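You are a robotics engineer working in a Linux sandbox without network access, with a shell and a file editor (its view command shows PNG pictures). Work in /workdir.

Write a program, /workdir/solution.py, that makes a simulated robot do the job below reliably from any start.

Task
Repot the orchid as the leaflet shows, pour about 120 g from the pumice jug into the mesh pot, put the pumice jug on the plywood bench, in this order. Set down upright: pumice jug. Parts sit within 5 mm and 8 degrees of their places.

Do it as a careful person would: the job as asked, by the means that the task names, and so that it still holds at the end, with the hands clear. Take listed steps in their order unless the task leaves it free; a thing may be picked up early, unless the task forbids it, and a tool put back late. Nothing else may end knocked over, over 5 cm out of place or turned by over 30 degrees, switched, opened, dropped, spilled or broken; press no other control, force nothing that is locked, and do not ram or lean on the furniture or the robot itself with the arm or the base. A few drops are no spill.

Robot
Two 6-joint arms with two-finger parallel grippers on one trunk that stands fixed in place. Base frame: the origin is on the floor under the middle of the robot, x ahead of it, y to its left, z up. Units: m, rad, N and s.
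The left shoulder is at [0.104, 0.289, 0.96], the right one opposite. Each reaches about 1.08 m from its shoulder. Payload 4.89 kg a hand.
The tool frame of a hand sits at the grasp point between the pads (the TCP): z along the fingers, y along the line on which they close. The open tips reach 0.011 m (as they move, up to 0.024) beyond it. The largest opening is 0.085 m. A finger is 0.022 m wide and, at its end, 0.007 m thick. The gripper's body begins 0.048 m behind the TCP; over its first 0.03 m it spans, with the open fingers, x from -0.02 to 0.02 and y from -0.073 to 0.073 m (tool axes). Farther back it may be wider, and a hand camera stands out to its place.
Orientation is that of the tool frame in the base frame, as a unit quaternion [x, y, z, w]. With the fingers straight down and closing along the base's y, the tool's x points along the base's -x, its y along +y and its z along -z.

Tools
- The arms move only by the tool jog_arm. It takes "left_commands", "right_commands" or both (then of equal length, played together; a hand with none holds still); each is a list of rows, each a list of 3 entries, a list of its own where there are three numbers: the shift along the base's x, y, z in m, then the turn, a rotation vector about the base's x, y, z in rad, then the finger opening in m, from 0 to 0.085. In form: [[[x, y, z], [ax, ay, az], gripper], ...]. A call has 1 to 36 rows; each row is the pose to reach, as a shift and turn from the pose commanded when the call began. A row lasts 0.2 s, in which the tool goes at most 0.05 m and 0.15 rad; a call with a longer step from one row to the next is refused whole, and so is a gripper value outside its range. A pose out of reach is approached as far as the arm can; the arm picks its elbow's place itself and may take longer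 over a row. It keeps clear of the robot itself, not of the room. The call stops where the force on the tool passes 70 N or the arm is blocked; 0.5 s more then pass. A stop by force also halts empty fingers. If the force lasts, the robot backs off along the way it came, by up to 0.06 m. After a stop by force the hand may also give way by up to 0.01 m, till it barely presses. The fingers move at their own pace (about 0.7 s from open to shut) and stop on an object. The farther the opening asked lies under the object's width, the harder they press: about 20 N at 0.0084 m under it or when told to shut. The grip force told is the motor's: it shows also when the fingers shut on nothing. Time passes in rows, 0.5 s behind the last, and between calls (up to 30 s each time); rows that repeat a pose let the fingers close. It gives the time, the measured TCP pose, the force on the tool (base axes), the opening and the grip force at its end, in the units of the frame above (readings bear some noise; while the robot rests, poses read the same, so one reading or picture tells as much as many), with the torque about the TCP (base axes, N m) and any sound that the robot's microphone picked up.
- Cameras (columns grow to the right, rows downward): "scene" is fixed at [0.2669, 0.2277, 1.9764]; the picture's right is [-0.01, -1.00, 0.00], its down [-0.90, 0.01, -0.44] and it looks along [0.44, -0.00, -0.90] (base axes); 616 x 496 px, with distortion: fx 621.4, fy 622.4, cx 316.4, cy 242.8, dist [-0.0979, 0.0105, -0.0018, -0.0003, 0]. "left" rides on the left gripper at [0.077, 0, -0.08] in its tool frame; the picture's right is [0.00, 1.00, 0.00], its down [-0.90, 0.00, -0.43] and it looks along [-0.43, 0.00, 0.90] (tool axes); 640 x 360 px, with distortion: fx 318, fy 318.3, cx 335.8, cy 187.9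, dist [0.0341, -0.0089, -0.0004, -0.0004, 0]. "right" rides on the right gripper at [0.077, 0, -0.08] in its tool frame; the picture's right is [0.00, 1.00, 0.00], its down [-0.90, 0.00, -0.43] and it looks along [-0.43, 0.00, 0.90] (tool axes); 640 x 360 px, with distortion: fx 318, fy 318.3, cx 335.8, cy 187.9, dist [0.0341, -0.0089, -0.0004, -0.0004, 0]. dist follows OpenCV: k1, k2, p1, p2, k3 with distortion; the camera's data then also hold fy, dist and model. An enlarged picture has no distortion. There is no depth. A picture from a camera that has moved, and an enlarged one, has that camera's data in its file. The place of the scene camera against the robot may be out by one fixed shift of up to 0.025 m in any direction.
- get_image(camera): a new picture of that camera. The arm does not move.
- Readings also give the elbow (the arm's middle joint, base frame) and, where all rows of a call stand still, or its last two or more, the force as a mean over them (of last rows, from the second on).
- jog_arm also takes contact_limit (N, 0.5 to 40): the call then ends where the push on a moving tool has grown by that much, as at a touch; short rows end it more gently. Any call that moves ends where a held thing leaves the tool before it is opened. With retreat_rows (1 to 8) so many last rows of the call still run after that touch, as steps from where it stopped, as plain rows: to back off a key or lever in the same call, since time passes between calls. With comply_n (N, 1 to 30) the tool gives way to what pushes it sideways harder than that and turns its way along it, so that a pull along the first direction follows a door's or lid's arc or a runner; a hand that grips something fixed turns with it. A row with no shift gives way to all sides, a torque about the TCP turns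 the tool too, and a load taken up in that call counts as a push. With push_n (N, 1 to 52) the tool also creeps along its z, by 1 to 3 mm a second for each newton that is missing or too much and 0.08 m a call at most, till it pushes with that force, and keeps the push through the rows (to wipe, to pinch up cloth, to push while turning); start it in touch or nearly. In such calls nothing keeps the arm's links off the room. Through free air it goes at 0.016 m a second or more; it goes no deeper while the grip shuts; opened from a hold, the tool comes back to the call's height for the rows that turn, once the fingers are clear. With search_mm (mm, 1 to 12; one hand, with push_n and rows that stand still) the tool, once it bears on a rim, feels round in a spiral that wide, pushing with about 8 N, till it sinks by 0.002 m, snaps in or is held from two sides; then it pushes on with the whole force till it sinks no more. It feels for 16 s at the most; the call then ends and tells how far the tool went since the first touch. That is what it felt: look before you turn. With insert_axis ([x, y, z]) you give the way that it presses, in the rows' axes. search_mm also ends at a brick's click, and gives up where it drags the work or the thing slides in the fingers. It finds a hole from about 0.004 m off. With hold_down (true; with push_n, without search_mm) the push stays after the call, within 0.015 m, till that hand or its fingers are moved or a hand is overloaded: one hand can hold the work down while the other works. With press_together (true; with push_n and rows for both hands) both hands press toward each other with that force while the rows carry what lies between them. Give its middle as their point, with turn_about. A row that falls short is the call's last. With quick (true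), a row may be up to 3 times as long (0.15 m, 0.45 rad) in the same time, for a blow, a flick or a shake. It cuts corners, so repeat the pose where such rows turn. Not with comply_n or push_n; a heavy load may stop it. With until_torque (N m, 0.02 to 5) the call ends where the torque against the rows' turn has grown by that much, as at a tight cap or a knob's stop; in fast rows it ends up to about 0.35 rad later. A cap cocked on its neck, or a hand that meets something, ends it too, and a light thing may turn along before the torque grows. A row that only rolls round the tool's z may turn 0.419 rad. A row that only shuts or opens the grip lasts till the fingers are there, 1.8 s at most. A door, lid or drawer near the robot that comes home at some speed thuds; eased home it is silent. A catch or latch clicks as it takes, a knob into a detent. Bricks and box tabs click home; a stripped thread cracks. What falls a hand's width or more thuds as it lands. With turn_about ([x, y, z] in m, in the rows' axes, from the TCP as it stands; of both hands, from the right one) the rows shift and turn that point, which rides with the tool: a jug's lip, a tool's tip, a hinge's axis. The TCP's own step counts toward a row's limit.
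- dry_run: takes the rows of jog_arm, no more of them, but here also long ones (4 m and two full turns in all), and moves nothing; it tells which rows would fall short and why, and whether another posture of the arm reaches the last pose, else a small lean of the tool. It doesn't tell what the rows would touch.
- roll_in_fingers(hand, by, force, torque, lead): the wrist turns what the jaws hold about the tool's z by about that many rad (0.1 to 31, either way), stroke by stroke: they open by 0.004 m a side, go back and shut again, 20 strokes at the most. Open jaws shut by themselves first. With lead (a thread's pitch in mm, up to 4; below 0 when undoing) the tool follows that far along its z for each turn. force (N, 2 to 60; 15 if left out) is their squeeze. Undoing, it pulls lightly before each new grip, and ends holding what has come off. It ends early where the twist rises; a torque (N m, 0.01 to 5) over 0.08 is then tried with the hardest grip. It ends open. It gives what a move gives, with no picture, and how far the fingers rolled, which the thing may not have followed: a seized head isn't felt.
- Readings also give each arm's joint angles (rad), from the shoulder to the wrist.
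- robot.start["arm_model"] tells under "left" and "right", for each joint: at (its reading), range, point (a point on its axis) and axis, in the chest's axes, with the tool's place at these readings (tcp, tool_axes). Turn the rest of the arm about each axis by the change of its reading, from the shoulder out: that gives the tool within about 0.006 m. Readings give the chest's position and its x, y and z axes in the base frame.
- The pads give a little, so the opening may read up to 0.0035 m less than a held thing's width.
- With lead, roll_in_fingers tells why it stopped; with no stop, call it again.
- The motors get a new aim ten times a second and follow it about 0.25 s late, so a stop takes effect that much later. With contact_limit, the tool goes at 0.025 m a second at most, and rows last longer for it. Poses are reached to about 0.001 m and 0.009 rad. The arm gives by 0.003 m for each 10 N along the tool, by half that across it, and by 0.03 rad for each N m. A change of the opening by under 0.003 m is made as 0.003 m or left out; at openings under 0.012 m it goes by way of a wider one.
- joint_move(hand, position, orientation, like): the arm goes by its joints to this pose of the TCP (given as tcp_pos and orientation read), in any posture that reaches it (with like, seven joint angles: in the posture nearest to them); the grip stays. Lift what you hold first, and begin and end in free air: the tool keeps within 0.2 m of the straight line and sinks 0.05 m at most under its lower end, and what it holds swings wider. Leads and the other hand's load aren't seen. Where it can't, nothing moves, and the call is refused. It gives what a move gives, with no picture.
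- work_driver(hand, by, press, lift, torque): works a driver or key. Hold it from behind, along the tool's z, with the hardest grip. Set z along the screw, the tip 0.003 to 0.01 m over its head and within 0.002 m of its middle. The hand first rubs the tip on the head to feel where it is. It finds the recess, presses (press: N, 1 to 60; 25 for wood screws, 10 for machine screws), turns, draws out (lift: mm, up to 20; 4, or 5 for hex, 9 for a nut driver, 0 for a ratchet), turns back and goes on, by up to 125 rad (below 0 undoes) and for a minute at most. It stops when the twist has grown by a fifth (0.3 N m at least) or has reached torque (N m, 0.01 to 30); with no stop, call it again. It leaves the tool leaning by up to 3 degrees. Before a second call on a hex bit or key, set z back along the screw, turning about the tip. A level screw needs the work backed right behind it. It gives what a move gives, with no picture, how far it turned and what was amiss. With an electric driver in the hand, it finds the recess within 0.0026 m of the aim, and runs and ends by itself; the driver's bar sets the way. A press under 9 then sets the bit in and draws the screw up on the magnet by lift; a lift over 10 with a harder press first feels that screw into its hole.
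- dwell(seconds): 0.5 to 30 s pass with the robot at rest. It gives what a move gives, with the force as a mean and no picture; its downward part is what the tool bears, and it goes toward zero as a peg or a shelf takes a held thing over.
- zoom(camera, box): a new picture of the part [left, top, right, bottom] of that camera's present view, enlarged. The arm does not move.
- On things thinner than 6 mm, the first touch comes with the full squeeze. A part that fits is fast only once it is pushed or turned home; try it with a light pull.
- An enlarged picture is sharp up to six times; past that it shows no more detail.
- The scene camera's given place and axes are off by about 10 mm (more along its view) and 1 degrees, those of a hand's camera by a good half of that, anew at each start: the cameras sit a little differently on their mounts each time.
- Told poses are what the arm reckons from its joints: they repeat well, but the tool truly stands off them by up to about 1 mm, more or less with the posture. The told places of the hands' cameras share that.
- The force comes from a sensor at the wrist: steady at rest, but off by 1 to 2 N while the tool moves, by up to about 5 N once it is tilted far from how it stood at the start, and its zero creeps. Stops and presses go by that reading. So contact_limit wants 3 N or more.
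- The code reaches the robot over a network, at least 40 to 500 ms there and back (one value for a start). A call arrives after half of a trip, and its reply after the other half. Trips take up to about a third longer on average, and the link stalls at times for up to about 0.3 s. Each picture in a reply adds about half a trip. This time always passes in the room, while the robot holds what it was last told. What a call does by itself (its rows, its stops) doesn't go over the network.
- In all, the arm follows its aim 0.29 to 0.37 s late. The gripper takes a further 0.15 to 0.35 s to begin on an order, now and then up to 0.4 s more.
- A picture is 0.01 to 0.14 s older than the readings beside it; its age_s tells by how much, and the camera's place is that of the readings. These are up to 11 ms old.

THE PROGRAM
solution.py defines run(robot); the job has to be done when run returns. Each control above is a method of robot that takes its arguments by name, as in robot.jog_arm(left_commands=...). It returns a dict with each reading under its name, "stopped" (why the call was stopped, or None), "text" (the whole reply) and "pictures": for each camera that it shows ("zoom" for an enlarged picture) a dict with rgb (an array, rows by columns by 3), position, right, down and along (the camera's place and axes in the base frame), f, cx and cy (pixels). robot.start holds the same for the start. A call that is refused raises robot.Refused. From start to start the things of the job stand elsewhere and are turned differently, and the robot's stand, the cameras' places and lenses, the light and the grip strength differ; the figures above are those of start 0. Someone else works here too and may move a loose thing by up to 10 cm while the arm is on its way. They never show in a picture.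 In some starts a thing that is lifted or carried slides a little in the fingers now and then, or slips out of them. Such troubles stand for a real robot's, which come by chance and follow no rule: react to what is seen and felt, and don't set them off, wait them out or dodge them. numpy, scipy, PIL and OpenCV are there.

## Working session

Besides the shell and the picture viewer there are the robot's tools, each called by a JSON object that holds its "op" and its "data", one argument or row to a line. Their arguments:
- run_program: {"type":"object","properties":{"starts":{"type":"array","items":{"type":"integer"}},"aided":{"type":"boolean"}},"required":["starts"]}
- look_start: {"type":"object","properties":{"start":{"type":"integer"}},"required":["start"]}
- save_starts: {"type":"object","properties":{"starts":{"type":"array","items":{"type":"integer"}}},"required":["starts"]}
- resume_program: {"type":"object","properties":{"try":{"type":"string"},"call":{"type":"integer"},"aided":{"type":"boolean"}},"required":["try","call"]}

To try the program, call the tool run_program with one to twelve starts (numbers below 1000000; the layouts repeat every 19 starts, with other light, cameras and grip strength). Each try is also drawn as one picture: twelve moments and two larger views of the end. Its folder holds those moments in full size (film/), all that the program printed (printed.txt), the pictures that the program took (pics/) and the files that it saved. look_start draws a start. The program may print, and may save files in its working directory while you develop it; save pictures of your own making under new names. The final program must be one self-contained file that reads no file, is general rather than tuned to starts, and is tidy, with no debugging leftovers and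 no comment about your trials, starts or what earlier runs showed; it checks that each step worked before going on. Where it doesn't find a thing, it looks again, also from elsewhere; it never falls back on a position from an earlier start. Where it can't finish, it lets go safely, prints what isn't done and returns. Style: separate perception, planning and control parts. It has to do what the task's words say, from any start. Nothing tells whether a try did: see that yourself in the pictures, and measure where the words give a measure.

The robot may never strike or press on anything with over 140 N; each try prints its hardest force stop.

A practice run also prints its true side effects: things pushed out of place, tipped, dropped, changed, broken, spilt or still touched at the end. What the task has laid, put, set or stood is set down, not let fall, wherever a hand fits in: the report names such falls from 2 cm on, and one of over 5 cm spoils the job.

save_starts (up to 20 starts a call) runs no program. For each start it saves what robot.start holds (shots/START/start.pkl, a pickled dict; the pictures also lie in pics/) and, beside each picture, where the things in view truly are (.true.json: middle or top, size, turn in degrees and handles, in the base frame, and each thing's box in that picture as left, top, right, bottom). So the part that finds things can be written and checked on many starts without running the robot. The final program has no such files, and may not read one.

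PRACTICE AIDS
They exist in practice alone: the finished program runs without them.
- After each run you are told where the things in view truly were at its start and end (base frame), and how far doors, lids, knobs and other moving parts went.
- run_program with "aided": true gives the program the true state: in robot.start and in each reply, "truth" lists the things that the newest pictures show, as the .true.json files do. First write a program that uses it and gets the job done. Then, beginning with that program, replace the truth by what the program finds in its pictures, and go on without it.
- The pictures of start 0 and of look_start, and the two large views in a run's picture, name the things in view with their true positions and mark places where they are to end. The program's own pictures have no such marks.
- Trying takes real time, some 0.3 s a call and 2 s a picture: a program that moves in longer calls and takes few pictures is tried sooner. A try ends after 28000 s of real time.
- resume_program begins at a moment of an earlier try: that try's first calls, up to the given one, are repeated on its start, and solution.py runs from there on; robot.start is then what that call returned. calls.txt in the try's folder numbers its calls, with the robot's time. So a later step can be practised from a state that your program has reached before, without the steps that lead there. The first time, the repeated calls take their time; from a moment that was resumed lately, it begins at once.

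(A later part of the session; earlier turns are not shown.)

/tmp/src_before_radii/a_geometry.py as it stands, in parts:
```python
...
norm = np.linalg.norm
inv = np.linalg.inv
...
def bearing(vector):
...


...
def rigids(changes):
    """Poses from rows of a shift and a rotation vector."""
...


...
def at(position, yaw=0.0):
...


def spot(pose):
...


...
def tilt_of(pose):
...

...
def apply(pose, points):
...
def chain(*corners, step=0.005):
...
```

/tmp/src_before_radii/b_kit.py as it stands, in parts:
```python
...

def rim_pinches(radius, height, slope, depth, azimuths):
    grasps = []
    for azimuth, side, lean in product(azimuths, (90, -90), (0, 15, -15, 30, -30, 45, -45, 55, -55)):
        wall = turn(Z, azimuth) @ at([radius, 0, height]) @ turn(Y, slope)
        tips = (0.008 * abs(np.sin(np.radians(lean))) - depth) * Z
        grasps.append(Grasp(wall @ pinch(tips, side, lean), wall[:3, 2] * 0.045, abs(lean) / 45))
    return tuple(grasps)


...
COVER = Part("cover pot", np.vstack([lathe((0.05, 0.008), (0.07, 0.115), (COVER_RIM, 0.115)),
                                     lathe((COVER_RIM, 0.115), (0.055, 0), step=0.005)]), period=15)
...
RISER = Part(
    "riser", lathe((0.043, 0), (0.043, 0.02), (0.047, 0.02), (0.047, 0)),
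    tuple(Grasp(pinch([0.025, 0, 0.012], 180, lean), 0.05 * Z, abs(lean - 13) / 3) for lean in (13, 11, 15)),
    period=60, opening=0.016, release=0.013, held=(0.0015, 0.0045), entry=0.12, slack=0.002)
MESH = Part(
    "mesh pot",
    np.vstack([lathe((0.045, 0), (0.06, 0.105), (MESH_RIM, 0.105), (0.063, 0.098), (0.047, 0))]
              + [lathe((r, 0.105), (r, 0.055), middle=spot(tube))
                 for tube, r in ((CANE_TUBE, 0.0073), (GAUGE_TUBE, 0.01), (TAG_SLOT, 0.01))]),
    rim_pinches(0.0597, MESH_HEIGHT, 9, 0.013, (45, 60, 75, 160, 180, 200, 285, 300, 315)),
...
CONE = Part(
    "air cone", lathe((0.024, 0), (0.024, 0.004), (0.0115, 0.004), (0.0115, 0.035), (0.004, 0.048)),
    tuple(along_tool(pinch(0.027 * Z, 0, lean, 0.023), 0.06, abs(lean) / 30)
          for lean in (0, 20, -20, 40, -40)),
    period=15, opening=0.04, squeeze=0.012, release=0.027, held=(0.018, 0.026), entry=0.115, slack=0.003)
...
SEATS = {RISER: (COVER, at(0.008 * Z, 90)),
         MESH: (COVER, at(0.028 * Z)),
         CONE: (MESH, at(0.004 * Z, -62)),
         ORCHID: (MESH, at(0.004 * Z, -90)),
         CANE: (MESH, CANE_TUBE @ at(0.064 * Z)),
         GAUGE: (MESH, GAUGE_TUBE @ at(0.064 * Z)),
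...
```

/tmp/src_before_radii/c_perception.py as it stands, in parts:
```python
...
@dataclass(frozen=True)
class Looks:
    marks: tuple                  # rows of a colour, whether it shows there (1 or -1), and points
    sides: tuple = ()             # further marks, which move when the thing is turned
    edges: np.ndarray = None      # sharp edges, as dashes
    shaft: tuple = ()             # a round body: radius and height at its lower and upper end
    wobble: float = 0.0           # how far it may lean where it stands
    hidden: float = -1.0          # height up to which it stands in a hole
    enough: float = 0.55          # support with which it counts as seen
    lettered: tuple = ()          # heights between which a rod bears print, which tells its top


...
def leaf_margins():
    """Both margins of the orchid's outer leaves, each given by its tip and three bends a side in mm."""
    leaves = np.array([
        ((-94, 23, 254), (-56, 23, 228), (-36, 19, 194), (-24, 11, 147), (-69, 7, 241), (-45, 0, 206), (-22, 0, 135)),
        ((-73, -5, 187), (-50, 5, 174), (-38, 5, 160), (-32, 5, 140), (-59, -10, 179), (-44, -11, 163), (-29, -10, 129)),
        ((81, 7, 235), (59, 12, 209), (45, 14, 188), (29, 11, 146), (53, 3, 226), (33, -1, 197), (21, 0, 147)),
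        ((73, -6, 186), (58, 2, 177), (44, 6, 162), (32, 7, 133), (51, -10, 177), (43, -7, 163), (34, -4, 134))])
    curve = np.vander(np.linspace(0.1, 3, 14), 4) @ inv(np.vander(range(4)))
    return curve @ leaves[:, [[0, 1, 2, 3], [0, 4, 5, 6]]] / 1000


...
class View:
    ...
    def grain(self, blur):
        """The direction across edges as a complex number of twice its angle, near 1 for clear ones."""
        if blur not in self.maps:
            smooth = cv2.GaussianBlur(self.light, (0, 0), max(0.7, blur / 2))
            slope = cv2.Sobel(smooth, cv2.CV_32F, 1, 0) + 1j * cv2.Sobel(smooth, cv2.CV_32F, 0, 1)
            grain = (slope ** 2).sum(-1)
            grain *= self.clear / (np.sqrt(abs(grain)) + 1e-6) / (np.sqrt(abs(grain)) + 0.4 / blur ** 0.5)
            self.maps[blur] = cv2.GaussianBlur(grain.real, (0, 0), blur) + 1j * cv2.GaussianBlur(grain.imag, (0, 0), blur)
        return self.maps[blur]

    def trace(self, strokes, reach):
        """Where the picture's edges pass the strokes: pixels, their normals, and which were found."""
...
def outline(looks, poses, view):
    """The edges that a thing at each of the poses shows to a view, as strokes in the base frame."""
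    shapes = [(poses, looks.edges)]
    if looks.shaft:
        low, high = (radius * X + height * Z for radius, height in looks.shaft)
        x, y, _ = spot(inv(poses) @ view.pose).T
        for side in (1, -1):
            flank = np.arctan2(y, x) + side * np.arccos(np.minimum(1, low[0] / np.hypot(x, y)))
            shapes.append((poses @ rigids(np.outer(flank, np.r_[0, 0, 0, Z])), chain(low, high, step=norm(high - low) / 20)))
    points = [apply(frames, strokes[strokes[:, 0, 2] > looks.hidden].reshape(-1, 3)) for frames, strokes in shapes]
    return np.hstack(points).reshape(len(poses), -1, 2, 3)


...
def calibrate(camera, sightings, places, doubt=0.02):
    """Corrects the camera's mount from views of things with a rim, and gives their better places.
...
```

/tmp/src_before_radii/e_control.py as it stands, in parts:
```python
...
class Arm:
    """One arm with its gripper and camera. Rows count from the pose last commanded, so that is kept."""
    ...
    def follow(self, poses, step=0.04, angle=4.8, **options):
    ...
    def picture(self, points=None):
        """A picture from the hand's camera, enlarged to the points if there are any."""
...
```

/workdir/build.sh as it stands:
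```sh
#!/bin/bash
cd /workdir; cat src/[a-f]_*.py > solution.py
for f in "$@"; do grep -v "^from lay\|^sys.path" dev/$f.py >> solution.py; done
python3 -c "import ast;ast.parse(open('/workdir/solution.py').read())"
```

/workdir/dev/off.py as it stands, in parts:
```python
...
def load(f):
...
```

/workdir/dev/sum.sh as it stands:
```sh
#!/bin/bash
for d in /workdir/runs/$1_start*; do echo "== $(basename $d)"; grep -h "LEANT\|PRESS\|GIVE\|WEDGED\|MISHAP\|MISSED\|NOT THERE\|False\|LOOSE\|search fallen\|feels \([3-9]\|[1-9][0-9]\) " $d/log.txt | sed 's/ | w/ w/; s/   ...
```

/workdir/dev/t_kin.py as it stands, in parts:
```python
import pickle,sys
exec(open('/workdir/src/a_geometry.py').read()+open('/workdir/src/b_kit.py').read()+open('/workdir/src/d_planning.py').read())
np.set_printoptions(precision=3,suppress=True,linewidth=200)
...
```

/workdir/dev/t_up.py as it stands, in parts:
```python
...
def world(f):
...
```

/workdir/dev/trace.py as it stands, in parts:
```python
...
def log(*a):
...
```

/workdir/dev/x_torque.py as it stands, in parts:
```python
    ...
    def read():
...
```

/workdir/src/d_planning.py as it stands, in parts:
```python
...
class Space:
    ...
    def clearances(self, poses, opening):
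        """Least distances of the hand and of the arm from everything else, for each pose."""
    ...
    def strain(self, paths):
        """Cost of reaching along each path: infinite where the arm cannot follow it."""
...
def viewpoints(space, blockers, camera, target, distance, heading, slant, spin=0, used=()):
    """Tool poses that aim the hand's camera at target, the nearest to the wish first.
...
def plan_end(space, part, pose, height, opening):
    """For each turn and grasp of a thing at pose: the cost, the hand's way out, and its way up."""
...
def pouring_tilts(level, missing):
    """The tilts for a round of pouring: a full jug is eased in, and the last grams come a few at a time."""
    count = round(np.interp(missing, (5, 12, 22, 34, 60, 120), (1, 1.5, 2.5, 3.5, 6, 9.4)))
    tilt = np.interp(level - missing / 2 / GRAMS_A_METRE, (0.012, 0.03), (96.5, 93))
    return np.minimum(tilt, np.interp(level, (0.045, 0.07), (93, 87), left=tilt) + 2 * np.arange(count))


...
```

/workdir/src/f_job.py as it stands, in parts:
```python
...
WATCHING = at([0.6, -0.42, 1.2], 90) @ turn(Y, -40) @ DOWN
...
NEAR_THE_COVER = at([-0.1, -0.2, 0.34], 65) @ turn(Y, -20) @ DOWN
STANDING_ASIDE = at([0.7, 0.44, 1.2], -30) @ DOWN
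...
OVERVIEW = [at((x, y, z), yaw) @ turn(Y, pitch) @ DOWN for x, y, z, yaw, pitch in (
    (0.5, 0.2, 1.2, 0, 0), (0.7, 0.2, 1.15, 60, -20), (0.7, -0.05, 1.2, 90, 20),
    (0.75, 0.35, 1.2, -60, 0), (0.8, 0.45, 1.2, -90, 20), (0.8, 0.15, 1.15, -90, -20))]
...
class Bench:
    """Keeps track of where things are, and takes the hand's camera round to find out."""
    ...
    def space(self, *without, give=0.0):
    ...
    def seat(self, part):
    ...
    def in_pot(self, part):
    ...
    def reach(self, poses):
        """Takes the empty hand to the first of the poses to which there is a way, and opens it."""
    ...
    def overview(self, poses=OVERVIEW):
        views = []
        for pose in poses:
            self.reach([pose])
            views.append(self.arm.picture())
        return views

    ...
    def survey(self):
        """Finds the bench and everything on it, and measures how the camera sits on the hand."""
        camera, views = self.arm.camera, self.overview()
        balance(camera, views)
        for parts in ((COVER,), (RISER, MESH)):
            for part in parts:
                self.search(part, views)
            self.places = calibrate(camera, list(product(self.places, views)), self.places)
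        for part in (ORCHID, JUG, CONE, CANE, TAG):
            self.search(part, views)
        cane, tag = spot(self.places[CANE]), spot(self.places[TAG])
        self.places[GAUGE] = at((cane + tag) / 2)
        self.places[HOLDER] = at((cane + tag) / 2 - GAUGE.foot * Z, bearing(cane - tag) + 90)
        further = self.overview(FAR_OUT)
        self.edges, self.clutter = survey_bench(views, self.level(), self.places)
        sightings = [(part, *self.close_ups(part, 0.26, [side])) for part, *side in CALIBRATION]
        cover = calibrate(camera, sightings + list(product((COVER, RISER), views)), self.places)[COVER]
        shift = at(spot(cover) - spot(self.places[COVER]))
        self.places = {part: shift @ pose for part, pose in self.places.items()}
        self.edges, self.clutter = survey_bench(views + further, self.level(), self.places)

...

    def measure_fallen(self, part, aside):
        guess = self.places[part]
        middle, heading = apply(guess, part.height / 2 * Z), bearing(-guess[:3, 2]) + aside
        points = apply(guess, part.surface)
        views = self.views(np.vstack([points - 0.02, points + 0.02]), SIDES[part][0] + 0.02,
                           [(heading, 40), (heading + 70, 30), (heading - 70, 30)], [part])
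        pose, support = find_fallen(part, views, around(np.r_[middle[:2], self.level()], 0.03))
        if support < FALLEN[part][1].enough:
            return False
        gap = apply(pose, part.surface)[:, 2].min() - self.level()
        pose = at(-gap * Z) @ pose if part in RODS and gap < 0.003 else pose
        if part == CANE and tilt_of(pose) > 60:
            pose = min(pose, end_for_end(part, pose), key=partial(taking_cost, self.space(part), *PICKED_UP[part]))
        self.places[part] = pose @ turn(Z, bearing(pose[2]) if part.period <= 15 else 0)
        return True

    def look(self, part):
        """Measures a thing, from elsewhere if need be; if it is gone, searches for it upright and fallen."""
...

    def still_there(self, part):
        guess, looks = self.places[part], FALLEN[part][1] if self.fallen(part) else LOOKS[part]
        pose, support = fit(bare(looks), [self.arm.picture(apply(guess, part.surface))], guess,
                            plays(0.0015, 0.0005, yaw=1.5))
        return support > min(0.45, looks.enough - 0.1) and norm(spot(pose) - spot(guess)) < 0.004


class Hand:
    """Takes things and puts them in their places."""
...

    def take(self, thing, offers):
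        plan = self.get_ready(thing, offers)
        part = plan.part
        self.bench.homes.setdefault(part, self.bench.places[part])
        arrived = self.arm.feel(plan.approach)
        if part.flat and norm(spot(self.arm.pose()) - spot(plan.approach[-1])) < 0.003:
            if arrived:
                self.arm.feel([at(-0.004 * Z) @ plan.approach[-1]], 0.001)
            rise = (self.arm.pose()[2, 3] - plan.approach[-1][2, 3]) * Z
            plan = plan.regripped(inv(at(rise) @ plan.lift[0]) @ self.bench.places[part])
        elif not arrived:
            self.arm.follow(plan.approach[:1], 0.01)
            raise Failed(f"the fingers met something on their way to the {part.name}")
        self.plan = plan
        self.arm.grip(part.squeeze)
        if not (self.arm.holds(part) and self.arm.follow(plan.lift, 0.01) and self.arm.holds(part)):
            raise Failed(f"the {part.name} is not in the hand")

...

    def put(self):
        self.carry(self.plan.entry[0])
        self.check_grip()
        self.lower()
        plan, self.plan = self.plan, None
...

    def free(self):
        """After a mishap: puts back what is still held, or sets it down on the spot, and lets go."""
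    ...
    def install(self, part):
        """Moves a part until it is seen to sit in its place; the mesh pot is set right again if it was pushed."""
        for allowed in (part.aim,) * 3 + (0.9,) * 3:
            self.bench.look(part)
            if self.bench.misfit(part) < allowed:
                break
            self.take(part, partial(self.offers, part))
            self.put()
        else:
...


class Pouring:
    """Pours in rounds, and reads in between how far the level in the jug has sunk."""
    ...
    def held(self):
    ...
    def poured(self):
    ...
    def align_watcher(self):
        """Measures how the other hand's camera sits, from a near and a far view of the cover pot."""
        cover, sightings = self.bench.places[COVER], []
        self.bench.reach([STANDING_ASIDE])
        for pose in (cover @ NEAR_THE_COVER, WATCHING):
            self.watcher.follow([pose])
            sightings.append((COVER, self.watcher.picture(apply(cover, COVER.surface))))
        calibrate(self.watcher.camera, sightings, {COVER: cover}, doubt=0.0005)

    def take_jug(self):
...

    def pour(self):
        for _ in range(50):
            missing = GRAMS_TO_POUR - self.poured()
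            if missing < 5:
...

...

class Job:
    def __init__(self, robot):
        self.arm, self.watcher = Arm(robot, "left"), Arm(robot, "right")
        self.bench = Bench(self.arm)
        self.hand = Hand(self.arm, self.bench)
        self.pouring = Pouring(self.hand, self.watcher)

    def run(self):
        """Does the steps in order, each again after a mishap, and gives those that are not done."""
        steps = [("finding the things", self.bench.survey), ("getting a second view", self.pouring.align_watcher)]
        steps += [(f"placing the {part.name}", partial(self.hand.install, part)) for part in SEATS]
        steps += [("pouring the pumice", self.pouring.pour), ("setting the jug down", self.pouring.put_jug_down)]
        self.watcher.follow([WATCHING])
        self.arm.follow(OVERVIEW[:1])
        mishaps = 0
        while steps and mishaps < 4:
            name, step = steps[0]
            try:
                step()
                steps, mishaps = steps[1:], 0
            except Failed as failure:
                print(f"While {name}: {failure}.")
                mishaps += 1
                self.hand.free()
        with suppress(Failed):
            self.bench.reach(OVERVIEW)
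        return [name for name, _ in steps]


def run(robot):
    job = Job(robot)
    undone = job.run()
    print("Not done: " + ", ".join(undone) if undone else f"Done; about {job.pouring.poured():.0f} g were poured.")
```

```bash
cd /workdir; for d in runs/065_* runs/072_*; do echo "$(basename $d) $(grep -h ' mount' $d/log.txt | cut -c7-50) | $(grep -h align $d/log.txt | cut -c7-90) | $(grep -m1 'jug slid' $d/log.txt)"; done; tail -22 runs/072_start255/log.txt | cut -c1-200
```

```text
065_start236 mount [ 0.9 -6.2 -7.1] [-6.7  0.8  1.2] edge | align [-0.6 -1.5 -2.7] [ 0.2 -6.7 -0.7] 0.71 0.74 0.76 0.70 0.76 0.76 |   741    jug slid [-2.  -3.1] swing 0.7 su 0.60 tilt 0.8 
065_start237 mount [-1.2  0.4 -0.1] [1.4 1.7 4.8] edges [ | align [  3.2   2.7 -12.3] [-0.   0.2  0. ] 0.91 0.85 0.93 0.81 0.91 0.82 |   690    jug slid [ 1.6 -1.9] swing -1.0 su 0.66 tilt 1.0 
065_start240 mount [ 2.5 -2.5 -5. ] [ 1.4 -0.1 -1. ] edge | align [-2.  -7.2 -1. ] [ 4.4 -2.1  1.7] 0.81 0.81 0.94 0.76 0.94 0.80 |   689    jug slid [-0.9  0.6] swing -0.6 su 0.50 tilt 0.2 
065_start244 mount [-0.6 -5.6  0.2] [ 0.2 -3.1 -4.6] edge | align [  5.2   2.1 -19.9] [-6.3 -5.2 -3. ] 0.84 0.89 0.82 0.76 0.82 0.75 |   681    jug slid [ 5. -2.] swing -1.4 su 0.66 tilt 1.3 
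065_start246 mount [ 3.2 -1.5 -4.8] [-1.3 -0.4 -5.2] edge | align [  0.1  -4.8 -10.2] [1.7 3.4 1.2] 0.79 0.76 0.85 0.85 0.85 0.86 |   667    jug slid [-3.2  1.4] swing 0.3 su 0.54 tilt 0.6 
065_start247 mount [-3.8  4.3 -7.6] [-0.8  4.1 -6.5] edge | align [-2.4  7.3  3.7] [-1.5 -2.3 -0.1] 0.75 0.75 0.79 0.70 0.79 0.71 |   679    jug slid [-2.6 -1.9] swing -0.3 su 0.62 tilt 0.1 
072_start249 mount [ 3.6 -0.8 -7.3] [-1.6  0.3  6.6] edge | align [ 0.8  3.6 -3.3] [-4.  -3.6 -2.2] 0.80 0.78 0.82 0.80 0.82 0.80 |   623    jug slid [-1.8 -1.3] swing 0.7 su 0.51 tilt 0.6 
072_start252 mount [7.8 4.1 7.7] [0.2 3.7 1.2] edges [516 | align [ -3.7   1.3 -10.2] [ 4.2 -0.5  2.3] 0.75 0.81 0.72 0.72 0.74 0.70 |   665    jug slid [-1.1 -1.2] swing -0.2 su 0.52 tilt 0.5 
072_start254 mount [ 5.6  1.6 -4.5] [1.5 3.4 3.9] edges [ | align [-0.6 -2.5 -2.5] [0.5 5.  0.9] 0.94 0.74 0.95 0.78 0.96 0.76 |   680    jug slid [ 1.3 -2.8] swing 1.0 su 0.58 tilt 1.2 
072_start255 mount [-3.5 -0.7 -9.2] [ -6.8 -10.9  -1.2] e | align [1.6 4.  6.7] [-3.4 -2.8 -0.9] 0.93 0.86 0.94 0.70 0.90 0.70 |   626    jug slid [-8.5  5.9] swing -0.7 su 0.61 tilt 0.4 LOOSE
072_start256 mount [0.9 1.  6.8] [-0.8 -4.7 -4.2] edges [ | align [-1.1  4.1 13.7] [-0.7 -4.  -0.7] 0.94 0.82 0.93 0.80 0.93 0.80 |   632    jug slid [-1.2 -2.1] swing 1.1 su 0.64 tilt 0.9 
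072_start257 mount [ 0.7 -4.6 -5.4] [ 3.5  7.9 -2.3] edge | align [ 1.  -1.4  1. ] [-3.4  8.2 -0.8] 0.74 0.85 0.76 0.78 0.79 0.79 |   798    jug slid [ 0.5 -1.4] swing 0.0 su 0.51 tilt 0.5 
  592   lowered pumice jug feels 2 [0.2 0.2 1.6] tilt 0
  607 look pumice jug [513.4 -109.6 739.7] yaw 131.4 tilt 0.0 su 0.78
  615 near pumice jug [513.3 -110.3 740.1] yaw 131.0 tilt 0.0 0.54
  624   took pumice jug w 0.0108 F 25.7 tool [469.3 -58.8 867.4] yaw 131.6 tilt 105.3
  626    jug slid [-8.5  5.9] swing -0.7 su 0.61 tilt 0.4 LOOSE
  636 POURED 0.0 level 76.7
  648   lowered pumice jug feels 1 [-0.3  0.1  7.3] tilt 0
  661 look pumice jug [507.9 -102.3 739.5] yaw 131.8 tilt 0.0 su 0.79
  679   took pumice jug w 0.0048 F 24.0 tool [467.4 -99.7 886.6] yaw 86.9 tilt 179.1
  686   lowered pumice jug feels 2 [-0.1  0.3 -0. ] tilt 0
  699 look pumice jug [509.3 -108.7 739.5] yaw 131.1 tilt 0.0 su 0.79
  715   took pumice jug w 0.0108 F 26.1 tool [465.4 -58.1 866.9] yaw 131.3 tilt 105.2
  725    jug slid [-1.2 -1.3] swing 0.0 su 0.65 tilt 65.0 
  786 TIP 9 [87. 93.]
  801    jug slid [-6.8  5.7] swing 1.0 su 0.67 tilt 0.8 
  811 POURED 108.0 level 33.0
  829    jug slid [-0.2 -0.2] swing -0.0 su 0.57 tilt 64.0 
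  841 TIP 1 [93. 93.]
  857    jug slid [-7.9  6.5] swing 1.1 su 0.62 tilt 0.9 LOOSE
  867 POURED 116.3 level 29.7
  878   lowered pumice jug feels 1 [ 0.4 -0.5  7.3] tilt 0
  891 look pumice jug [505.0 -102.9 739.7] yaw 130.3 tilt 0.0 su 0.84
```

```bash
cd /workdir; sed -n 20,48p runs/072_start257/log.txt | cut -c1-170; ls runs/072_start257 | grep -i "tag"; cd dev; cat > t_g.py <<'E'
from t_cover import *
for f in sorted(glob.glob('/workdir/runs/072_start257/*look_nametag*'))[:1]:
    j,b,part=world(f[14:]); sp=b.space(part)
    for pose,h,o in ((b.places[part],part.lift,part.opening),(b.seat(part),part.entry,part.release)):
        print(plan_end(sp,part,pose,h,o)[0])
        for g in part.grasps:
            T=pose@g.tool; out=np.array([at(s*pose[:3,:3]@g.back)@T for s in np.linspace(0,1,5)]); up=np.array([at(s*h*Z)@T for s in np.linspace(0,1,5)])
            print('  ',round(180-tilt_of(T)),round(bearing(-T[:3,2])),sp.clearances(out,o).min(-1)*1000,sp.clearances(up,part.held[1]).min(-1)*1000,sp.strain(out),sp.strain(up))
E
python3 t_g.py
```

```text
  247 look mesh pot [781.8 211.3 767.0] yaw -0.1 tilt 0.0 su 0.82 0.82 0.81 SEAT [ 1.4  0.4 -1.1] -0.1 0.39 True
  252 look air cone [549.1 402.4 740.2] yaw 14.0 tilt 0.0 su 1.00
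  272   took air cone w 0.0224 F 29.4 tool [548.6 402.0 820.3] yaw -60.7 tilt 179.8
  277   held air cone [-1.6  1.7 -2.5] ang 0.5 su 0.67
  286   lowered air cone feels 2 [-0.1 -0.2 -1.1] tilt 0
  301 look air cone [784.8 210.2 771.5] yaw 14.0 tilt 0.0 su 1.00 0.98 1.00 0.73 SEAT [ 1.5  1.1 -0.2] 1.8 0.37 True
  315 look orchid [718.2 415.5 741.0] yaw -73.2 tilt 0.4 su 0.74
  330   took orchid w 0.0267 F 30.0 tool [721.0 400.6 1046.1] yaw 106.8 tilt 179.4
  334   held orchid [-3.5  4.6 -4.8] ang 2.0 su 0.52
  343   lowered orchid feels 2 [ 0.3 -0.4  2.9] tilt 0
  365 look orchid [786.7 209.8 773.0] yaw -93.1 tilt 0.3 su 0.82 0.82 0.82 0.63 SEAT [0.9 3.5 0.8] -2.7 0.73 False
  383   took orchid w 0.0267 F 30.6 tool [784.5 193.9 976.6] yaw 86.5 tilt 179.6
  385   held orchid [-4.3  0.9 -6.7] ang 1.5 su 0.52
  390   lowered orchid feels 2 [-0.6  0.5  0.1] tilt 0
  412 look orchid [783.4 211.0 773.3] yaw -90.4 tilt 0.1 su 0.87 0.87 0.87 0.64 SEAT [-0.2  0.3  1. ] 0.2 0.22 True
  426 look cane [635.5 400.7 746.1] yaw 8.0 tilt 1.9 su 0.94
  440   took cane w 0.0069 F 32.6 tool [639.8 395.7 989.7] yaw 173.2 tilt 178.4
  452   lowered cane feels 2 [ 0.2 -0.  -0. ] tilt 0
  473 look cane [829.9 208.5 831.2] yaw 14.0 tilt 0.2 su 0.93 0.94 0.94 0.63 SEAT [ 0.2 -0.6 -0.8] 0.6 0.16 True
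  489 look gauge [635.7 350.8 746.3] yaw 0.0 tilt 0.2 su 0.90
  504   took gauge w 0.0119 F 24.7 tool [618.9 350.4 883.7] yaw 179.8 tilt 154.9
  515   lowered gauge feels 2 [-0.1 -0.7 -0.3] tilt 0
  530 look gauge [760.3 170.8 832.3] yaw -0.0 tilt 0.2 su 0.91 0.93 0.92 0.66 SEAT [-0.4 -0.4  0.2] 1.9 0.14 True
  535 look mesh pot [783.3 210.0 767.2] yaw -1.8 tilt 0.1 su 0.73 0.73 0.74 SEAT [ 2.9 -1.  -1. ] -1.8 0.93 False
  554   took mesh pot w 0.0056 F 30.7 tool [722.1 222.7 887.3] yaw 73.2 tilt 149.2
  556   held mesh pot [ 0.6 -4.3  2.9] ang 2.0 su 0.65
  561   lowered mesh pot feels 2 [0.  0.6 1.3] tilt 0
  576 look mesh pot [781.9 211.6 767.6] yaw -0.9 tilt 0.0 su 0.70 0.68 0.70 SEAT [ 1.5  0.7 -0.6] -0.9 0.5 True
  586 look name tag [635.1 301.0 746.6] yaw 178.6 tilt 1.0 su 0.94
d034_look_nametag.pkl
d035_near_nametag.pkl
d036_look_nametag.pkl
[[0.  2.2 inf inf 0.  0.  0.6 inf]]
   25 -89 [30.  27.5] [30.  28.2] 0.0 0.0
   35 -90 [21.6  6.8] [22.7  7.7] 0.0 0.0
   45 -90 [ 15.9 -12.2] [ 16.4 -11.3] 0.0 0.0
   55 -91 [  6.8 -29.3] [  8.7 -28.5] 0.0 0.0
   25 -89 [30. 30.] [30. 30.] 0.0 0.0
   35 -90 [21.6 28. ] [22.7 28. ] 0.0 0.0
   45 -90 [15.9 10.8] [16.4 10.8] 0.0 0.0
   55 -91 [ 6.8 -4.6] [ 8.7 -4.6] 0.0 0.0
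[[inf inf inf inf inf inf inf inf]]
   25 -153 [ 0.6 30. ] [ 1.6 30. ] 0.0 0.0
   35 -153 [ 0.9 30. ] [ 1.7 30. ] 0.0 0.0
   45 -153 [ 0.6 30. ] [ 1.8 30. ] 0.0 0.0
   55 -153 [ 0.3 30. ] [ 1.9 30. ] 0.0 0.0
   25 -153 [ 0.6 30. ] [ 1.6 30. ] 0.0 0.0
   35 -153 [ 0.9 30. ] [ 1.7 30. ] 0.0 0.0
   45 -153 [ 0.6 30. ] [ 1.8 30. ] 0.0 0.0
   55 -153 [ 0.3 30. ] [ 1.9 30. ] 0.0 0.0
```

```bash
cd /workdir; python3 - <<'E'
p='src/f_job.py'; s=open(p).read()
s=s.replace('''        cover = calibrate(camera, sightings + list(product((COVER, RISER), views)), self.places)[COVER]
        shift = at(spot(cover) - spot(self.places[COVER]))
        self.places = {part: shift @ pose for part, pose in self.places.items()}
''','''        better = calibrate(camera, sightings + list(product((COVER, RISER), views)), self.places)
        shift = at(spot(better[COVER]) - spot(self.places[COVER]))
        self.places = {part: better.get(part, shift @ pose) for part, pose in self.places.items()}
''')
s=s.replace('''        """Measures how the other hand's camera sits, from a near and a far view of the cover pot."""
        cover, sightings = self.bench.places[COVER], []
        self.bench.reach([STANDING_ASIDE])
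        for pose in (cover @ NEAR_THE_COVER, WATCHING):
            self.watcher.follow([pose])
            sightings.append((COVER, self.watcher.picture(apply(cover, COVER.surface))))
        calibrate(self.watcher.camera, sightings, {COVER: cover}, doubt=0.0005)
''','''        """Measures how the other hand's camera sits, from near and far views of things whose places are known."""
        places, sightings = self.bench.places, []
        self.bench.reach([STANDING_ASIDE])
        for pose, parts in ((places[COVER] @ NEAR_THE_COVER, [COVER]), (WATCHING, [COVER, RISER, MESH])):
            self.watcher.follow([pose])
            sightings += [(part, self.watcher.picture(apply(places[part], part.surface))) for part in parts]
        calibrate(self.watcher.camera, sightings, places, doubt=0.0005)
''')
open(p,'w').write(s)
p='src/d_planning.py'; s=open(p).read()
s=s.replace('''    count = round(np.interp(missing, (5, 12, 22, 34, 60, 120), (1, 1.5, 2.5, 3.5, 6, 9.4)))
''','''    most = np.interp(level, (0.07, 0.084), (9.4, 7))
    count = round(np.interp(missing, (5, 12, 22, 34, 60, 120), (1, 1.5, 2.5, 3.5, 6, most)))
''')
open(p,'w').write(s)
E
cd dev; cat > t_al.py <<'E'
from off import *
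import json
for r in sorted(glob.glob('/workdir/runs/072*'))+sorted(glob.glob('/workdir/runs/065*')):
    c=load(r+'/d003_calib*'); out=[]
    for n,p in (('riser',RISER),('meshpot',MESH)):
        l=load(sorted(glob.glob(r+'/*look_'+n+'*'))[0]); out.append((spot(c['places'][p])-spot(l['places'][p]))*1000)
    print(r[14:],*out)
E
python3 t_al.py
```

```text
072_start249 [-2.4 -1.9 -1.7] [ 0.4 -4.3 -0.4]
072_start252 [-1.1 -2.6 -0. ] [-0.9 -1.9  0.6]
072_start254 [-2.2 -1.1 -0.2] [-1.4 -3.5  0.3]
072_start255 [-2.1 -2.4 -1.6] [-0.4 -3.6 -0.2]
072_start256 [-2.  -0.2 -1.3] [-0.5 -1.6 -0.6]
072_start257 [-1.2 -1.4 -1.5] [ 0.1 -2.2  0.2]
065_start236 [-2.9 -6.1 -5.5] [ 0.9 -8.6  4.6]
065_start237 [-1.  -0.5 -0.9] [-0.3 -2.1 -0.2]
065_start240 [-1.5 -1.5 -0.1] [-0.4 -1.5  1.6]
065_start244 [-2.2 -1.3 -0.6] [-0.9 -1.7  0.3]
065_start246 [-1.1 -0.8  0.3] [-0.2 -0.6  1.9]
065_start247 [-0.6 -1.8 -2.5] [ 3.5 -3.5 -1.3]
```

```bash
cd /workdir; sed -i 's/(WATCHING, \[COVER, RISER, MESH\])/(WATCHING, [COVER, RISER])/' src/f_job.py; ./build.sh; awk 'length>120{print FILENAME": "FNR": "length}' src/*.py; python3 -m pyflakes solution.py 2>&1 | head; python3 - <<'E'
import ast,re
s=open('/workdir/solution.py').read(); t=ast.parse(s)
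names=set()
for n in ast.walk(t):
    if isinstance(n,(ast.FunctionDef,ast.ClassDef)): names.add(n.name)
    if isinstance(n,ast.Name) and isinstance(n.ctx,ast.Store): names.add(n.id)
    if isinstance(n,ast.alias): names.add(n.asname or n.name)
    if isinstance(n,ast.arg): names.add(n.arg)
    if isinstance(n,ast.Attribute) and isinstance(n.ctx,ast.Store): names.add(n.attr)
print([n for n in names if len(re.findall(r'\b'+re.escape(n)+r'\b',s))<2])
for f in ast.walk(t):
    if isinstance(f,ast.FunctionDef):
        used={n.id for n in ast.walk(f) if isinstance(n,ast.Name) and isinstance(n.ctx,ast.Load)}
        un=[a.arg for a in f.args.args if a.arg not in used and a.arg!='self']+[n.id for n in ast.walk(f) if isinstance(n,ast.Name) and isinstance(n.ctx,ast.Store) and n.id not in used and n.id!='_']
        if un: print(f.name,un)
print([f.name for f in ast.walk(t) if isinstance(f,(ast.FunctionDef,ast.ClassDef)) and not ast.get_docstring(f) and len(ast.unparse(f).split('\n'))>6])
E
```

```text
src/c_perception.py: 32: 121
src/c_perception.py: 231: 122
src/c_perception.py: 265: 125
src/f_job.py: 99: 121
python3.13: No module named pyflakes
['__hash__', '__eq__']
['rim_pinches', 'Looks', 'Job', '__init__', 'project', '__init__', 'measure_fallen', 'take', 'put', 'pour']
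```

```bash
cd /workdir; for d in runs/0[4-7]*; do [ -f $d/log.txt ] && grep -H -m2 "NOT THERE\|MISSED\|MISHAP" $d/log.txt | head -1 | sed 's/runs.//; s/.log.txt//' | cut -c1-130; done | grep -v "^05[4-7]"; ls -d runs/0[4-7]* | grep -v "05[4-7]" | wc -l
```

```text
041_start103:   86 MISHAP the jug's rim is not to be seen | w 0.0112 [479.8 213.8 860.4] yaw 90.8 tilt 123.9 None
042_start114:  537 MISHAP there is no way to move the name tag | w 0.0848 [802.8 342.1 1019.0] yaw 144.8 tilt 165.1 None
043_start115:  630 MISHAP the pumice jug does not go into its place | w 0.0043 [593.1 -134.5 893.0] yaw 111.9 tilt 178.3 None
043_start116:  528 MISHAP there is no way to move the pumice jug | w 0.0847 [608.3 -104.0 978.3] yaw 179.7 tilt 174.3 None
043_start118:  496 MISHAP the name tag is not in the hand | w 0.0 [586.7 330.4 882.2] yaw 88.1 tilt 145.0 stopped in row 8 (left h
043_start119:  601 MISHAP there is no room to look into the jug | w 0.0109 [538.4 -172.5 862.5] yaw -25.6 tilt 85.6 None
043_start121:  556 MISHAP there is no room to look into the jug | w 0.0108 [463.8 -59.8 868.4] yaw 128.4 tilt 105.2 None
043_start123:  171 NOT THERE mesh pot [702.2 -131.6 738.9] yaw 164.2 tilt 0.0 0.18
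043_start136:  631 MISHAP there is no way to move the pumice jug | w 0.0851 [526.5 -149.3 978.7] yaw 180.0 tilt 174.6 None
047_start176:   60 MISHAP the arm did not get through (stopped in row 8 (left hand): the held thing left the tool; the commanded p
048_start183:  141 MISHAP the pumice jug does not go into its place | w 0.0109 [694.4 -98.9 876.4] yaw 141.3 tilt 100.1 None
049_start177:  183 MISHAP there is no way to move the pumice jug | w 0.0403 [624.6 -23.0 862.0] yaw 138.4 tilt 100.4 None
049_start183:   60 MISHAP there is no way to move the pumice jug | w 0.0198 [756.2 -96.4 913.0] yaw 140.4 tilt 179.3 None
050_start179:   52 MISHAP the arm did not get through (stopped in row 5 (left hand): the held thing left the tool; the commanded p
051_start204:  314 MISHAP the orchid is not in the hand | w 0.016 [846.5 385.7 999.2] yaw 93.0 tilt 179.8 stopped in row 10 (left 
051_start207:  260 MISHAP the air cone is not in the hand | w 0.0125 [746.6 -109.0 788.7] yaw -60.9 tilt 179.7 None
053_start154:  160 NOT THERE riser [615.4 30.9 738.7] yaw 31.0 tilt 0.0 0.21
053_start170:  600 MISHAP the arm did not get through (stopped in row 8 (left hand): the held thing left the tool; the commanded p
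053_start176:  166 MISHAP the riser is not in the hand | w 0.0 [530.6 -27.0 800.6] yaw 160.2 tilt 169.9 stopped in row 8 (left han
053_start207:  302 MISSED orchid [703.4 376.5 742.5] yaw -111.7 tilt 1.9 su 0.40 0.42 0.45
058_start209:  648 MISHAP the arm did not get through (stopped in row 7 (left hand): the held thing left the tool; the commanded p
058_start216:  197 MISSED riser [679.3 162.9 747.4] yaw 30.0 tilt 0.0 su 0.02 0.03 0.02 SEAT [0. 0. 0.] 0.0 True
059_start207:  254 NOT THERE air cone [746.9 -108.9 739.0] yaw 14.0 tilt 0.0 0.00
059_start224:  171 MISHAP the riser is not in the hand | w 0.0 [692.8 216.5 773.9] yaw -35.3 tilt 166.9 None
060_start207:  361 MISHAP the orchid does not go into its place | w 0.0163 [730.7 146.9 1080.6] yaw 90.3 tilt 179.7 None
060_start230:  310 MISSED orchid [733.6 391.8 742.4] yaw -102.1 tilt 2.3 su 0.33 0.38 0.38
060_start232:  165 NOT THERE riser [560.3 69.0 739.6] yaw 43.5 tilt 0.0 0.12
060_start233:  543 MISHAP there is no way to move the name tag | w 0.0851 [685.1 255.4 1006.4] yaw 145.0 tilt 155.5 None
060_start234:  170 NOT THERE riser [667.0 200.5 739.4] yaw 40.7 tilt 0.0 0.04
061_start230:  310 MISSED orchid [735.3 392.2 742.2] yaw -102.5 tilt 2.3 su 0.30 0.37 0.34
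061_start236:  411 MISHAP the arm did not get through (stopped in row 12 (left hand): the held thing left the tool; the commanded 
061_start237:  667 MISHAP the arm did not get through (stopped in row 9 (left hand): the held thing left the tool; the commanded p
061_start238:  685 NOT THERE pumice jug [604.7 -111.1 740.7] yaw 136.5 tilt 0.0 0.44
061_start239:  217 MISHAP the mesh pot is not in the hand | w 0.0 [777.6 -56.3 853.7] yaw 156.6 tilt 170.9 None
062_start240:  333 MISHAP the arm did not get through (it fell short) | w 0.0269 [861.8 150.5 1088.8] yaw 88.9 tilt 174.8 None
062_start241:  561 MISHAP the name tag is not in the hand | w 0.0 [635.9 229.8 880.4] yaw -92.2 tilt 145.0 stopped in row 8 (left 
062_start244:  649 MISHAP the arm did not get through (stopped in row 8 (left hand): the held thing left the tool; the commanded p
065_start236:  600 MISHAP the arm did not get through (stopped in row 8 (left hand): the held thing left the tool; the commanded p
065_start237:  972 MISHAP the arm did not get through (stopped in row 10 (left hand): the arm was blocked (forearm on something ou
072_start254:  275 NOT THERE air cone [621.2 24.2 739.9] yaw 9.7 tilt 0.0 0.04
072_start257:  661 MISHAP the arm did not get through (stopped in row 6 (left hand): the held thing left the tool; the commanded p
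119
```

```bash
cd /workdir; python3 - <<'E'
p='src/f_job.py'; s=open(p).read()
s=s.replace('''    def still_there(self, part):
''','''    def check_cover(self):
        """Looks whether the cover pot has been moved; if not, its place from the survey is the better one."""
        known = self.places[COVER]
        self.look(COVER)
        if norm(spot(self.places[COVER]) - spot(known)) < 0.004:
            self.places[COVER] = known

    def still_there(self, part):
''')
s=s.replace('''        for allowed in (part.aim,) * 3 + (0.9,) * 3:
            self.bench.look(part)
''','''        for allowed in (part.aim,) * 3 + (0.9,) * 3:
            if not self.bench.in_pot(MESH):
                self.bench.check_cover()
            self.bench.look(part)
''')
s=s.replace('''        views = []
        for side in sides:
            self.reach(viewpoints(self.space(), self.space(*ignored), self.arm.lens, (points.min(0) + points.max(0)) / 2,
                                  distance, *side, used=[spot(view.pose) for view in views]))
''','''        views, middle = [], (points.min(0) + points.max(0)) / 2
        for side in sides:
            self.reach(viewpoints(self.space(), self.space(*ignored), self.arm.lens, middle, distance, *side,
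                                  used=[spot(view.pose) for view in views]))
''')
s=s.replace('''    def measure_fallen(self, part, aside):
''','''    def measure_fallen(self, part, aside):
        """As measure, from three sides; of a lying cane, the end that is easier to take counts as its top."""
''')
s=s.replace('''    def take(self, thing, offers):
''','''    def take(self, thing, offers):
        """Grips a thing and lifts it; the fingers feel their way in."""
''')
s=s.replace('''    def put(self):
''','''    def put(self):
        """Carries the held thing to its goal, sets it down and draws back."""
''')
s=s.replace('''    def pour(self):
''','''    def pour(self):
        """Tips the jug and reads its level in turn until enough is out; a grip that has given is renewed."""
''')
old=s[s.index("class Job:"):]
new='''class Job:
    """The steps of the task, in their order."""

    def __init__(self, robot):
        self.arm, self.watcher = Arm(robot, "left"), Arm(robot, "right")
        self.bench = Bench(self.arm)
        self.hand = Hand(self.arm, self.bench)
        self.pouring = Pouring(self.hand, self.watcher)

    def get_set(self):
        self.watcher.follow([WATCHING])
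        self.arm.follow(OVERVIEW[:1])

    def run(self):
        """Does the steps in order, each again after a mishap, and gives those that are not done."""
        steps = [("raising the hands", self.get_set), ("finding the things", self.bench.survey),
                 ("getting a second view", self.pouring.align_watcher)]
        steps += [(f"placing the {part.name}", partial(self.hand.install, part)) for part in SEATS]
        steps += [("pouring the pumice", self.pouring.pour), ("setting the jug down", self.pouring.put_jug_down)]
        mishaps = 0
        while steps and mishaps < 4:
            name, step = steps[0]
            try:
                step()
                steps, mishaps = steps[1:], 0
            except (Failed, ValueError) as failure:         # the latter: a picture with nothing in it to measure
                print(f"While {name}: {failure}.")
                mishaps += 1
                with suppress(Failed):
                    self.hand.free()
        with suppress(Failed):
            self.bench.reach(OVERVIEW)
        return [name for name, _ in steps]


def run(robot):
    job = Job(robot)
    undone = job.run()
    print("Not done: " + ", ".join(undone) if undone else f"Done; about {job.pouring.poured():.0f} g were poured.")
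'''
s=s.replace(old,new)
open(p,'w').write(s)

p='src/c_perception.py'; s=open(p).read()
old=s[s.index("    leaves = np.array([\n"):s.index("    curve = np.vander")]
new='''    leaves = np.array([
        (-94, 23, 254, -56, 23, 228, -36, 19, 194, -24, 11, 147, -69, 7, 241, -45, 0, 206, -22, 0, 135),
        (-73, -5, 187, -50, 5, 174, -38, 5, 160, -32, 5, 140, -59, -10, 179, -44, -11, 163, -29, -10, 129),
        (81, 7, 235, 59, 12, 209, 45, 14, 188, 29, 11, 146, 53, 3, 226, 33, -1, 197, 21, 0, 147),
        (73, -6, 186, 58, 2, 177, 44, 6, 162, 32, 7, 133, 51, -10, 177, 43, -7, 163, 34, -4, 134)]).reshape(4, 7, 3)
'''
s=s.replace(old,new)
s=s.replace('''            self.maps[blur] = cv2.GaussianBlur(grain.real, (0, 0), blur) + 1j * cv2.GaussianBlur(grain.imag, (0, 0), blur)
''','''            real, imaginary = (cv2.GaussianBlur(half, (0, 0), blur) for half in (grain.real, grain.imag))
            self.maps[blur] = real + 1j * imaginary
''')
s=s.replace('''        x, y, _ = spot(inv(poses) @ view.pose).T
        for side in (1, -1):
            flank = np.arctan2(y, x) + side * np.arccos(np.minimum(1, low[0] / np.hypot(x, y)))
            shapes.append((poses @ rigids(np.outer(flank, np.r_[0, 0, 0, Z])), chain(low, high, step=norm(high - low) / 20)))
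''','''        contour = chain(low, high, step=norm(high - low) / 20)
        x, y, _ = spot(inv(poses) @ view.pose).T
        for side in (1, -1):
            flank = np.arctan2(y, x) + side * np.arccos(np.minimum(1, low[0] / np.hypot(x, y)))
            shapes.append((poses @ rigids(np.outer(flank, np.r_[0, 0, 0, Z])), contour))
''')
s=s.replace('''class Looks:
''','''class Looks:
    """What a thing shows in a picture, in the thing's frame."""
''')
open(p,'w').write(s)
p='src/b_kit.py'; s=open(p).read()
s=s.replace('''def rim_pinches(radius, height, slope, depth, azimuths):
''','''def rim_pinches(radius, height, slope, depth, azimuths):
    """Grasps with a finger on either side of a pot's wall, leaning along the rim."""
''')
open(p,'w').write(s)
p='dev/trace.py'; s=open(p).read()
s+='''
_cc=Bench.check_cover
def _check_cover(b):
    k=b.places[COVER]; _cc(b)
    if b.places[COVER] is not k: log('COVER MOVED',(spot(b.places[COVER])-spot(k))*1000)
Bench.check_cover=_check_cover
'''
open(p,'w').write(s)
E
sed -i 's/LEANT\\|/LEANT\\|COVER MOVED\\|/' dev/sum.sh; awk 'length>120{print FILENAME": "FNR": "length}' src/*.py
cat > dev/pushcover.py <<'E'
_put=Hand.put; _PC=[]
def _put2(h):
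    """dev test: makes the program's belief about the cover pot wrong, as if it had been moved"""
    if h.plan.part==RISER and not _PC:
        _PC.append(1); d=np.array([[-0.02,-0.045,0],[-0.09,-0.085,0]][int(h.bench.places[COVER][0,3]>0.75)])
        h.bench.places[COVER]=at(d)@h.bench.places[COVER]
        h.plan=replace(h.plan,goal=at(d)@h.plan.goal,entry=at(d)@h.plan.entry,retreat=at(d)@h.plan.retreat)
        log('FAKE',d)
    _put(h)
Hand.put=_put2
_ins=Hand.install
def _ins2(h,p):
    if p==CONE: raise SystemExit
    _ins(h,p)
Hand.install=_ins2
_run2=run
def run(robot):
    with suppress(SystemExit): _run2(robot)
E
./build.sh trace pushcover; head -3 runs/072_start256/calls.txt
```

```text
1 5.2 s jog_arm
2 7.0 s jog_arm
3 9.2 s jog_arm
```

{"op": "resume_program", "data": {
  "try": "072_start256",
  "call": 1
}}

```text
start 256: the program crashed; ended at 5 s after 0 calls; force stops 0; side effects: none; picture: runs/073_start256/film.png
truly, at the start (base frame, m): pot riser middle [0.504, 0.096, 0.75], turned -126.0 degrees; mesh pot middle [0.7, -0.133, 0.793], turned 71.0 degrees; air cone middle [0.461, 0.234, 0.764], turned 88.0 degrees; potbound orchid middle [0.724, 0.372, 0.869], turned -97.0 degrees; green cane middle [0.538, 0.349, 0.846], turned -90.0 degrees; water level gauge middle [0.535, 0.301, 0.791], turned -90.0 degrees; yellow name tag middle [0.536, 0.251, 0.791], turned -90.0 degrees; pumice jug middle [0.511, -0.156, 0.803], turned 167.0 degrees; plywood bench top [0.76, -0.179, 0.74], turned -90.0 degrees; green riser middle [0.55, -0.306, 0.807], turned -90.0 degrees; red riser middle [0.55, -0.254, 0.784], turned -90.0 degrees; blue riser middle [0.55, -0.358, 0.799], turned -90.0 degrees; outgrown clear pot middle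 [0.724, 0.368, 0.776], turned -97.0 degrees; yellow mist nozzle middle [0.68, -0.244, 0.755], turned -90.0 degrees; yellow riser middle [0.55, -0.41, 0.792], turned -90.0 degrees; glazed cover pot middle [0.68, 0.161, 0.798], turned -90.0 degrees
truly, at the end (base frame, m): pot riser middle [0.504, 0.096, 0.75], turned -126.0 degrees; mesh pot middle [0.7, -0.133, 0.793], turned 71.0 degrees; air cone middle [0.461, 0.234, 0.764], turned 88.0 degrees; potbound orchid middle [0.724, 0.372, 0.869], turned -97.0 degrees; green cane middle [0.538, 0.349, 0.846], turned -90.0 degrees; water level gauge middle [0.535, 0.301, 0.791], turned -90.0 degrees; yellow name tag middle [0.536, 0.251, 0.791], turned -90.0 degrees; pumice jug middle [0.511, -0.156, 0.803], turned 167.0 degrees; plywood bench top [0.76, -0.179, 0.74], turned -90.0 degrees; blue riser middle [0.55, -0.358, 0.799], turned -90.0 degrees; yellow riser middle [0.55, -0.41, 0.792], turned -90.0 degrees; green riser middle [0.55, -0.306, 0.807], turned -90.0 degrees; outgrown clear pot middle [0.724, 0.368, 0.776], turned -97.0 degrees; glazed cover pot middle [0.68, 0.161, 0.798], turned -90.0 degrees; red riser middle [0.55, -0.254, 0.784], turned -90.0 degrees
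Traceback (most recent call last):
  File "solution.py", line 2026, in run
    with suppress(SystemExit): _run2(robot)
                               ~~~~~^^^^^^^
  File "solution.py", line 1992, in run
    _run(_Spy(robot))
    ~~~~^^^^^^^^^^^^^
  File "solution.py", line 1875, in run
    job = Job(robot)
  File "solution.py", line 1894, in new
    r=old(*a,**k); after(r,*a,**k); return r
  File "solution.py", line 1843, in __init__
    self.arm, self.watcher = Arm(robot, "left"), Arm(robot, "right")
                             ~~~^^^^^^^^^^^^^^^
  File "solution.py", line 1283, in __init__
    self.finder = View(robot.start["pictures"][side], self.camera)
                       ~~~~~~~~~~~~~~~~~~~~~~~^^^^^^
KeyError: 'left'
```

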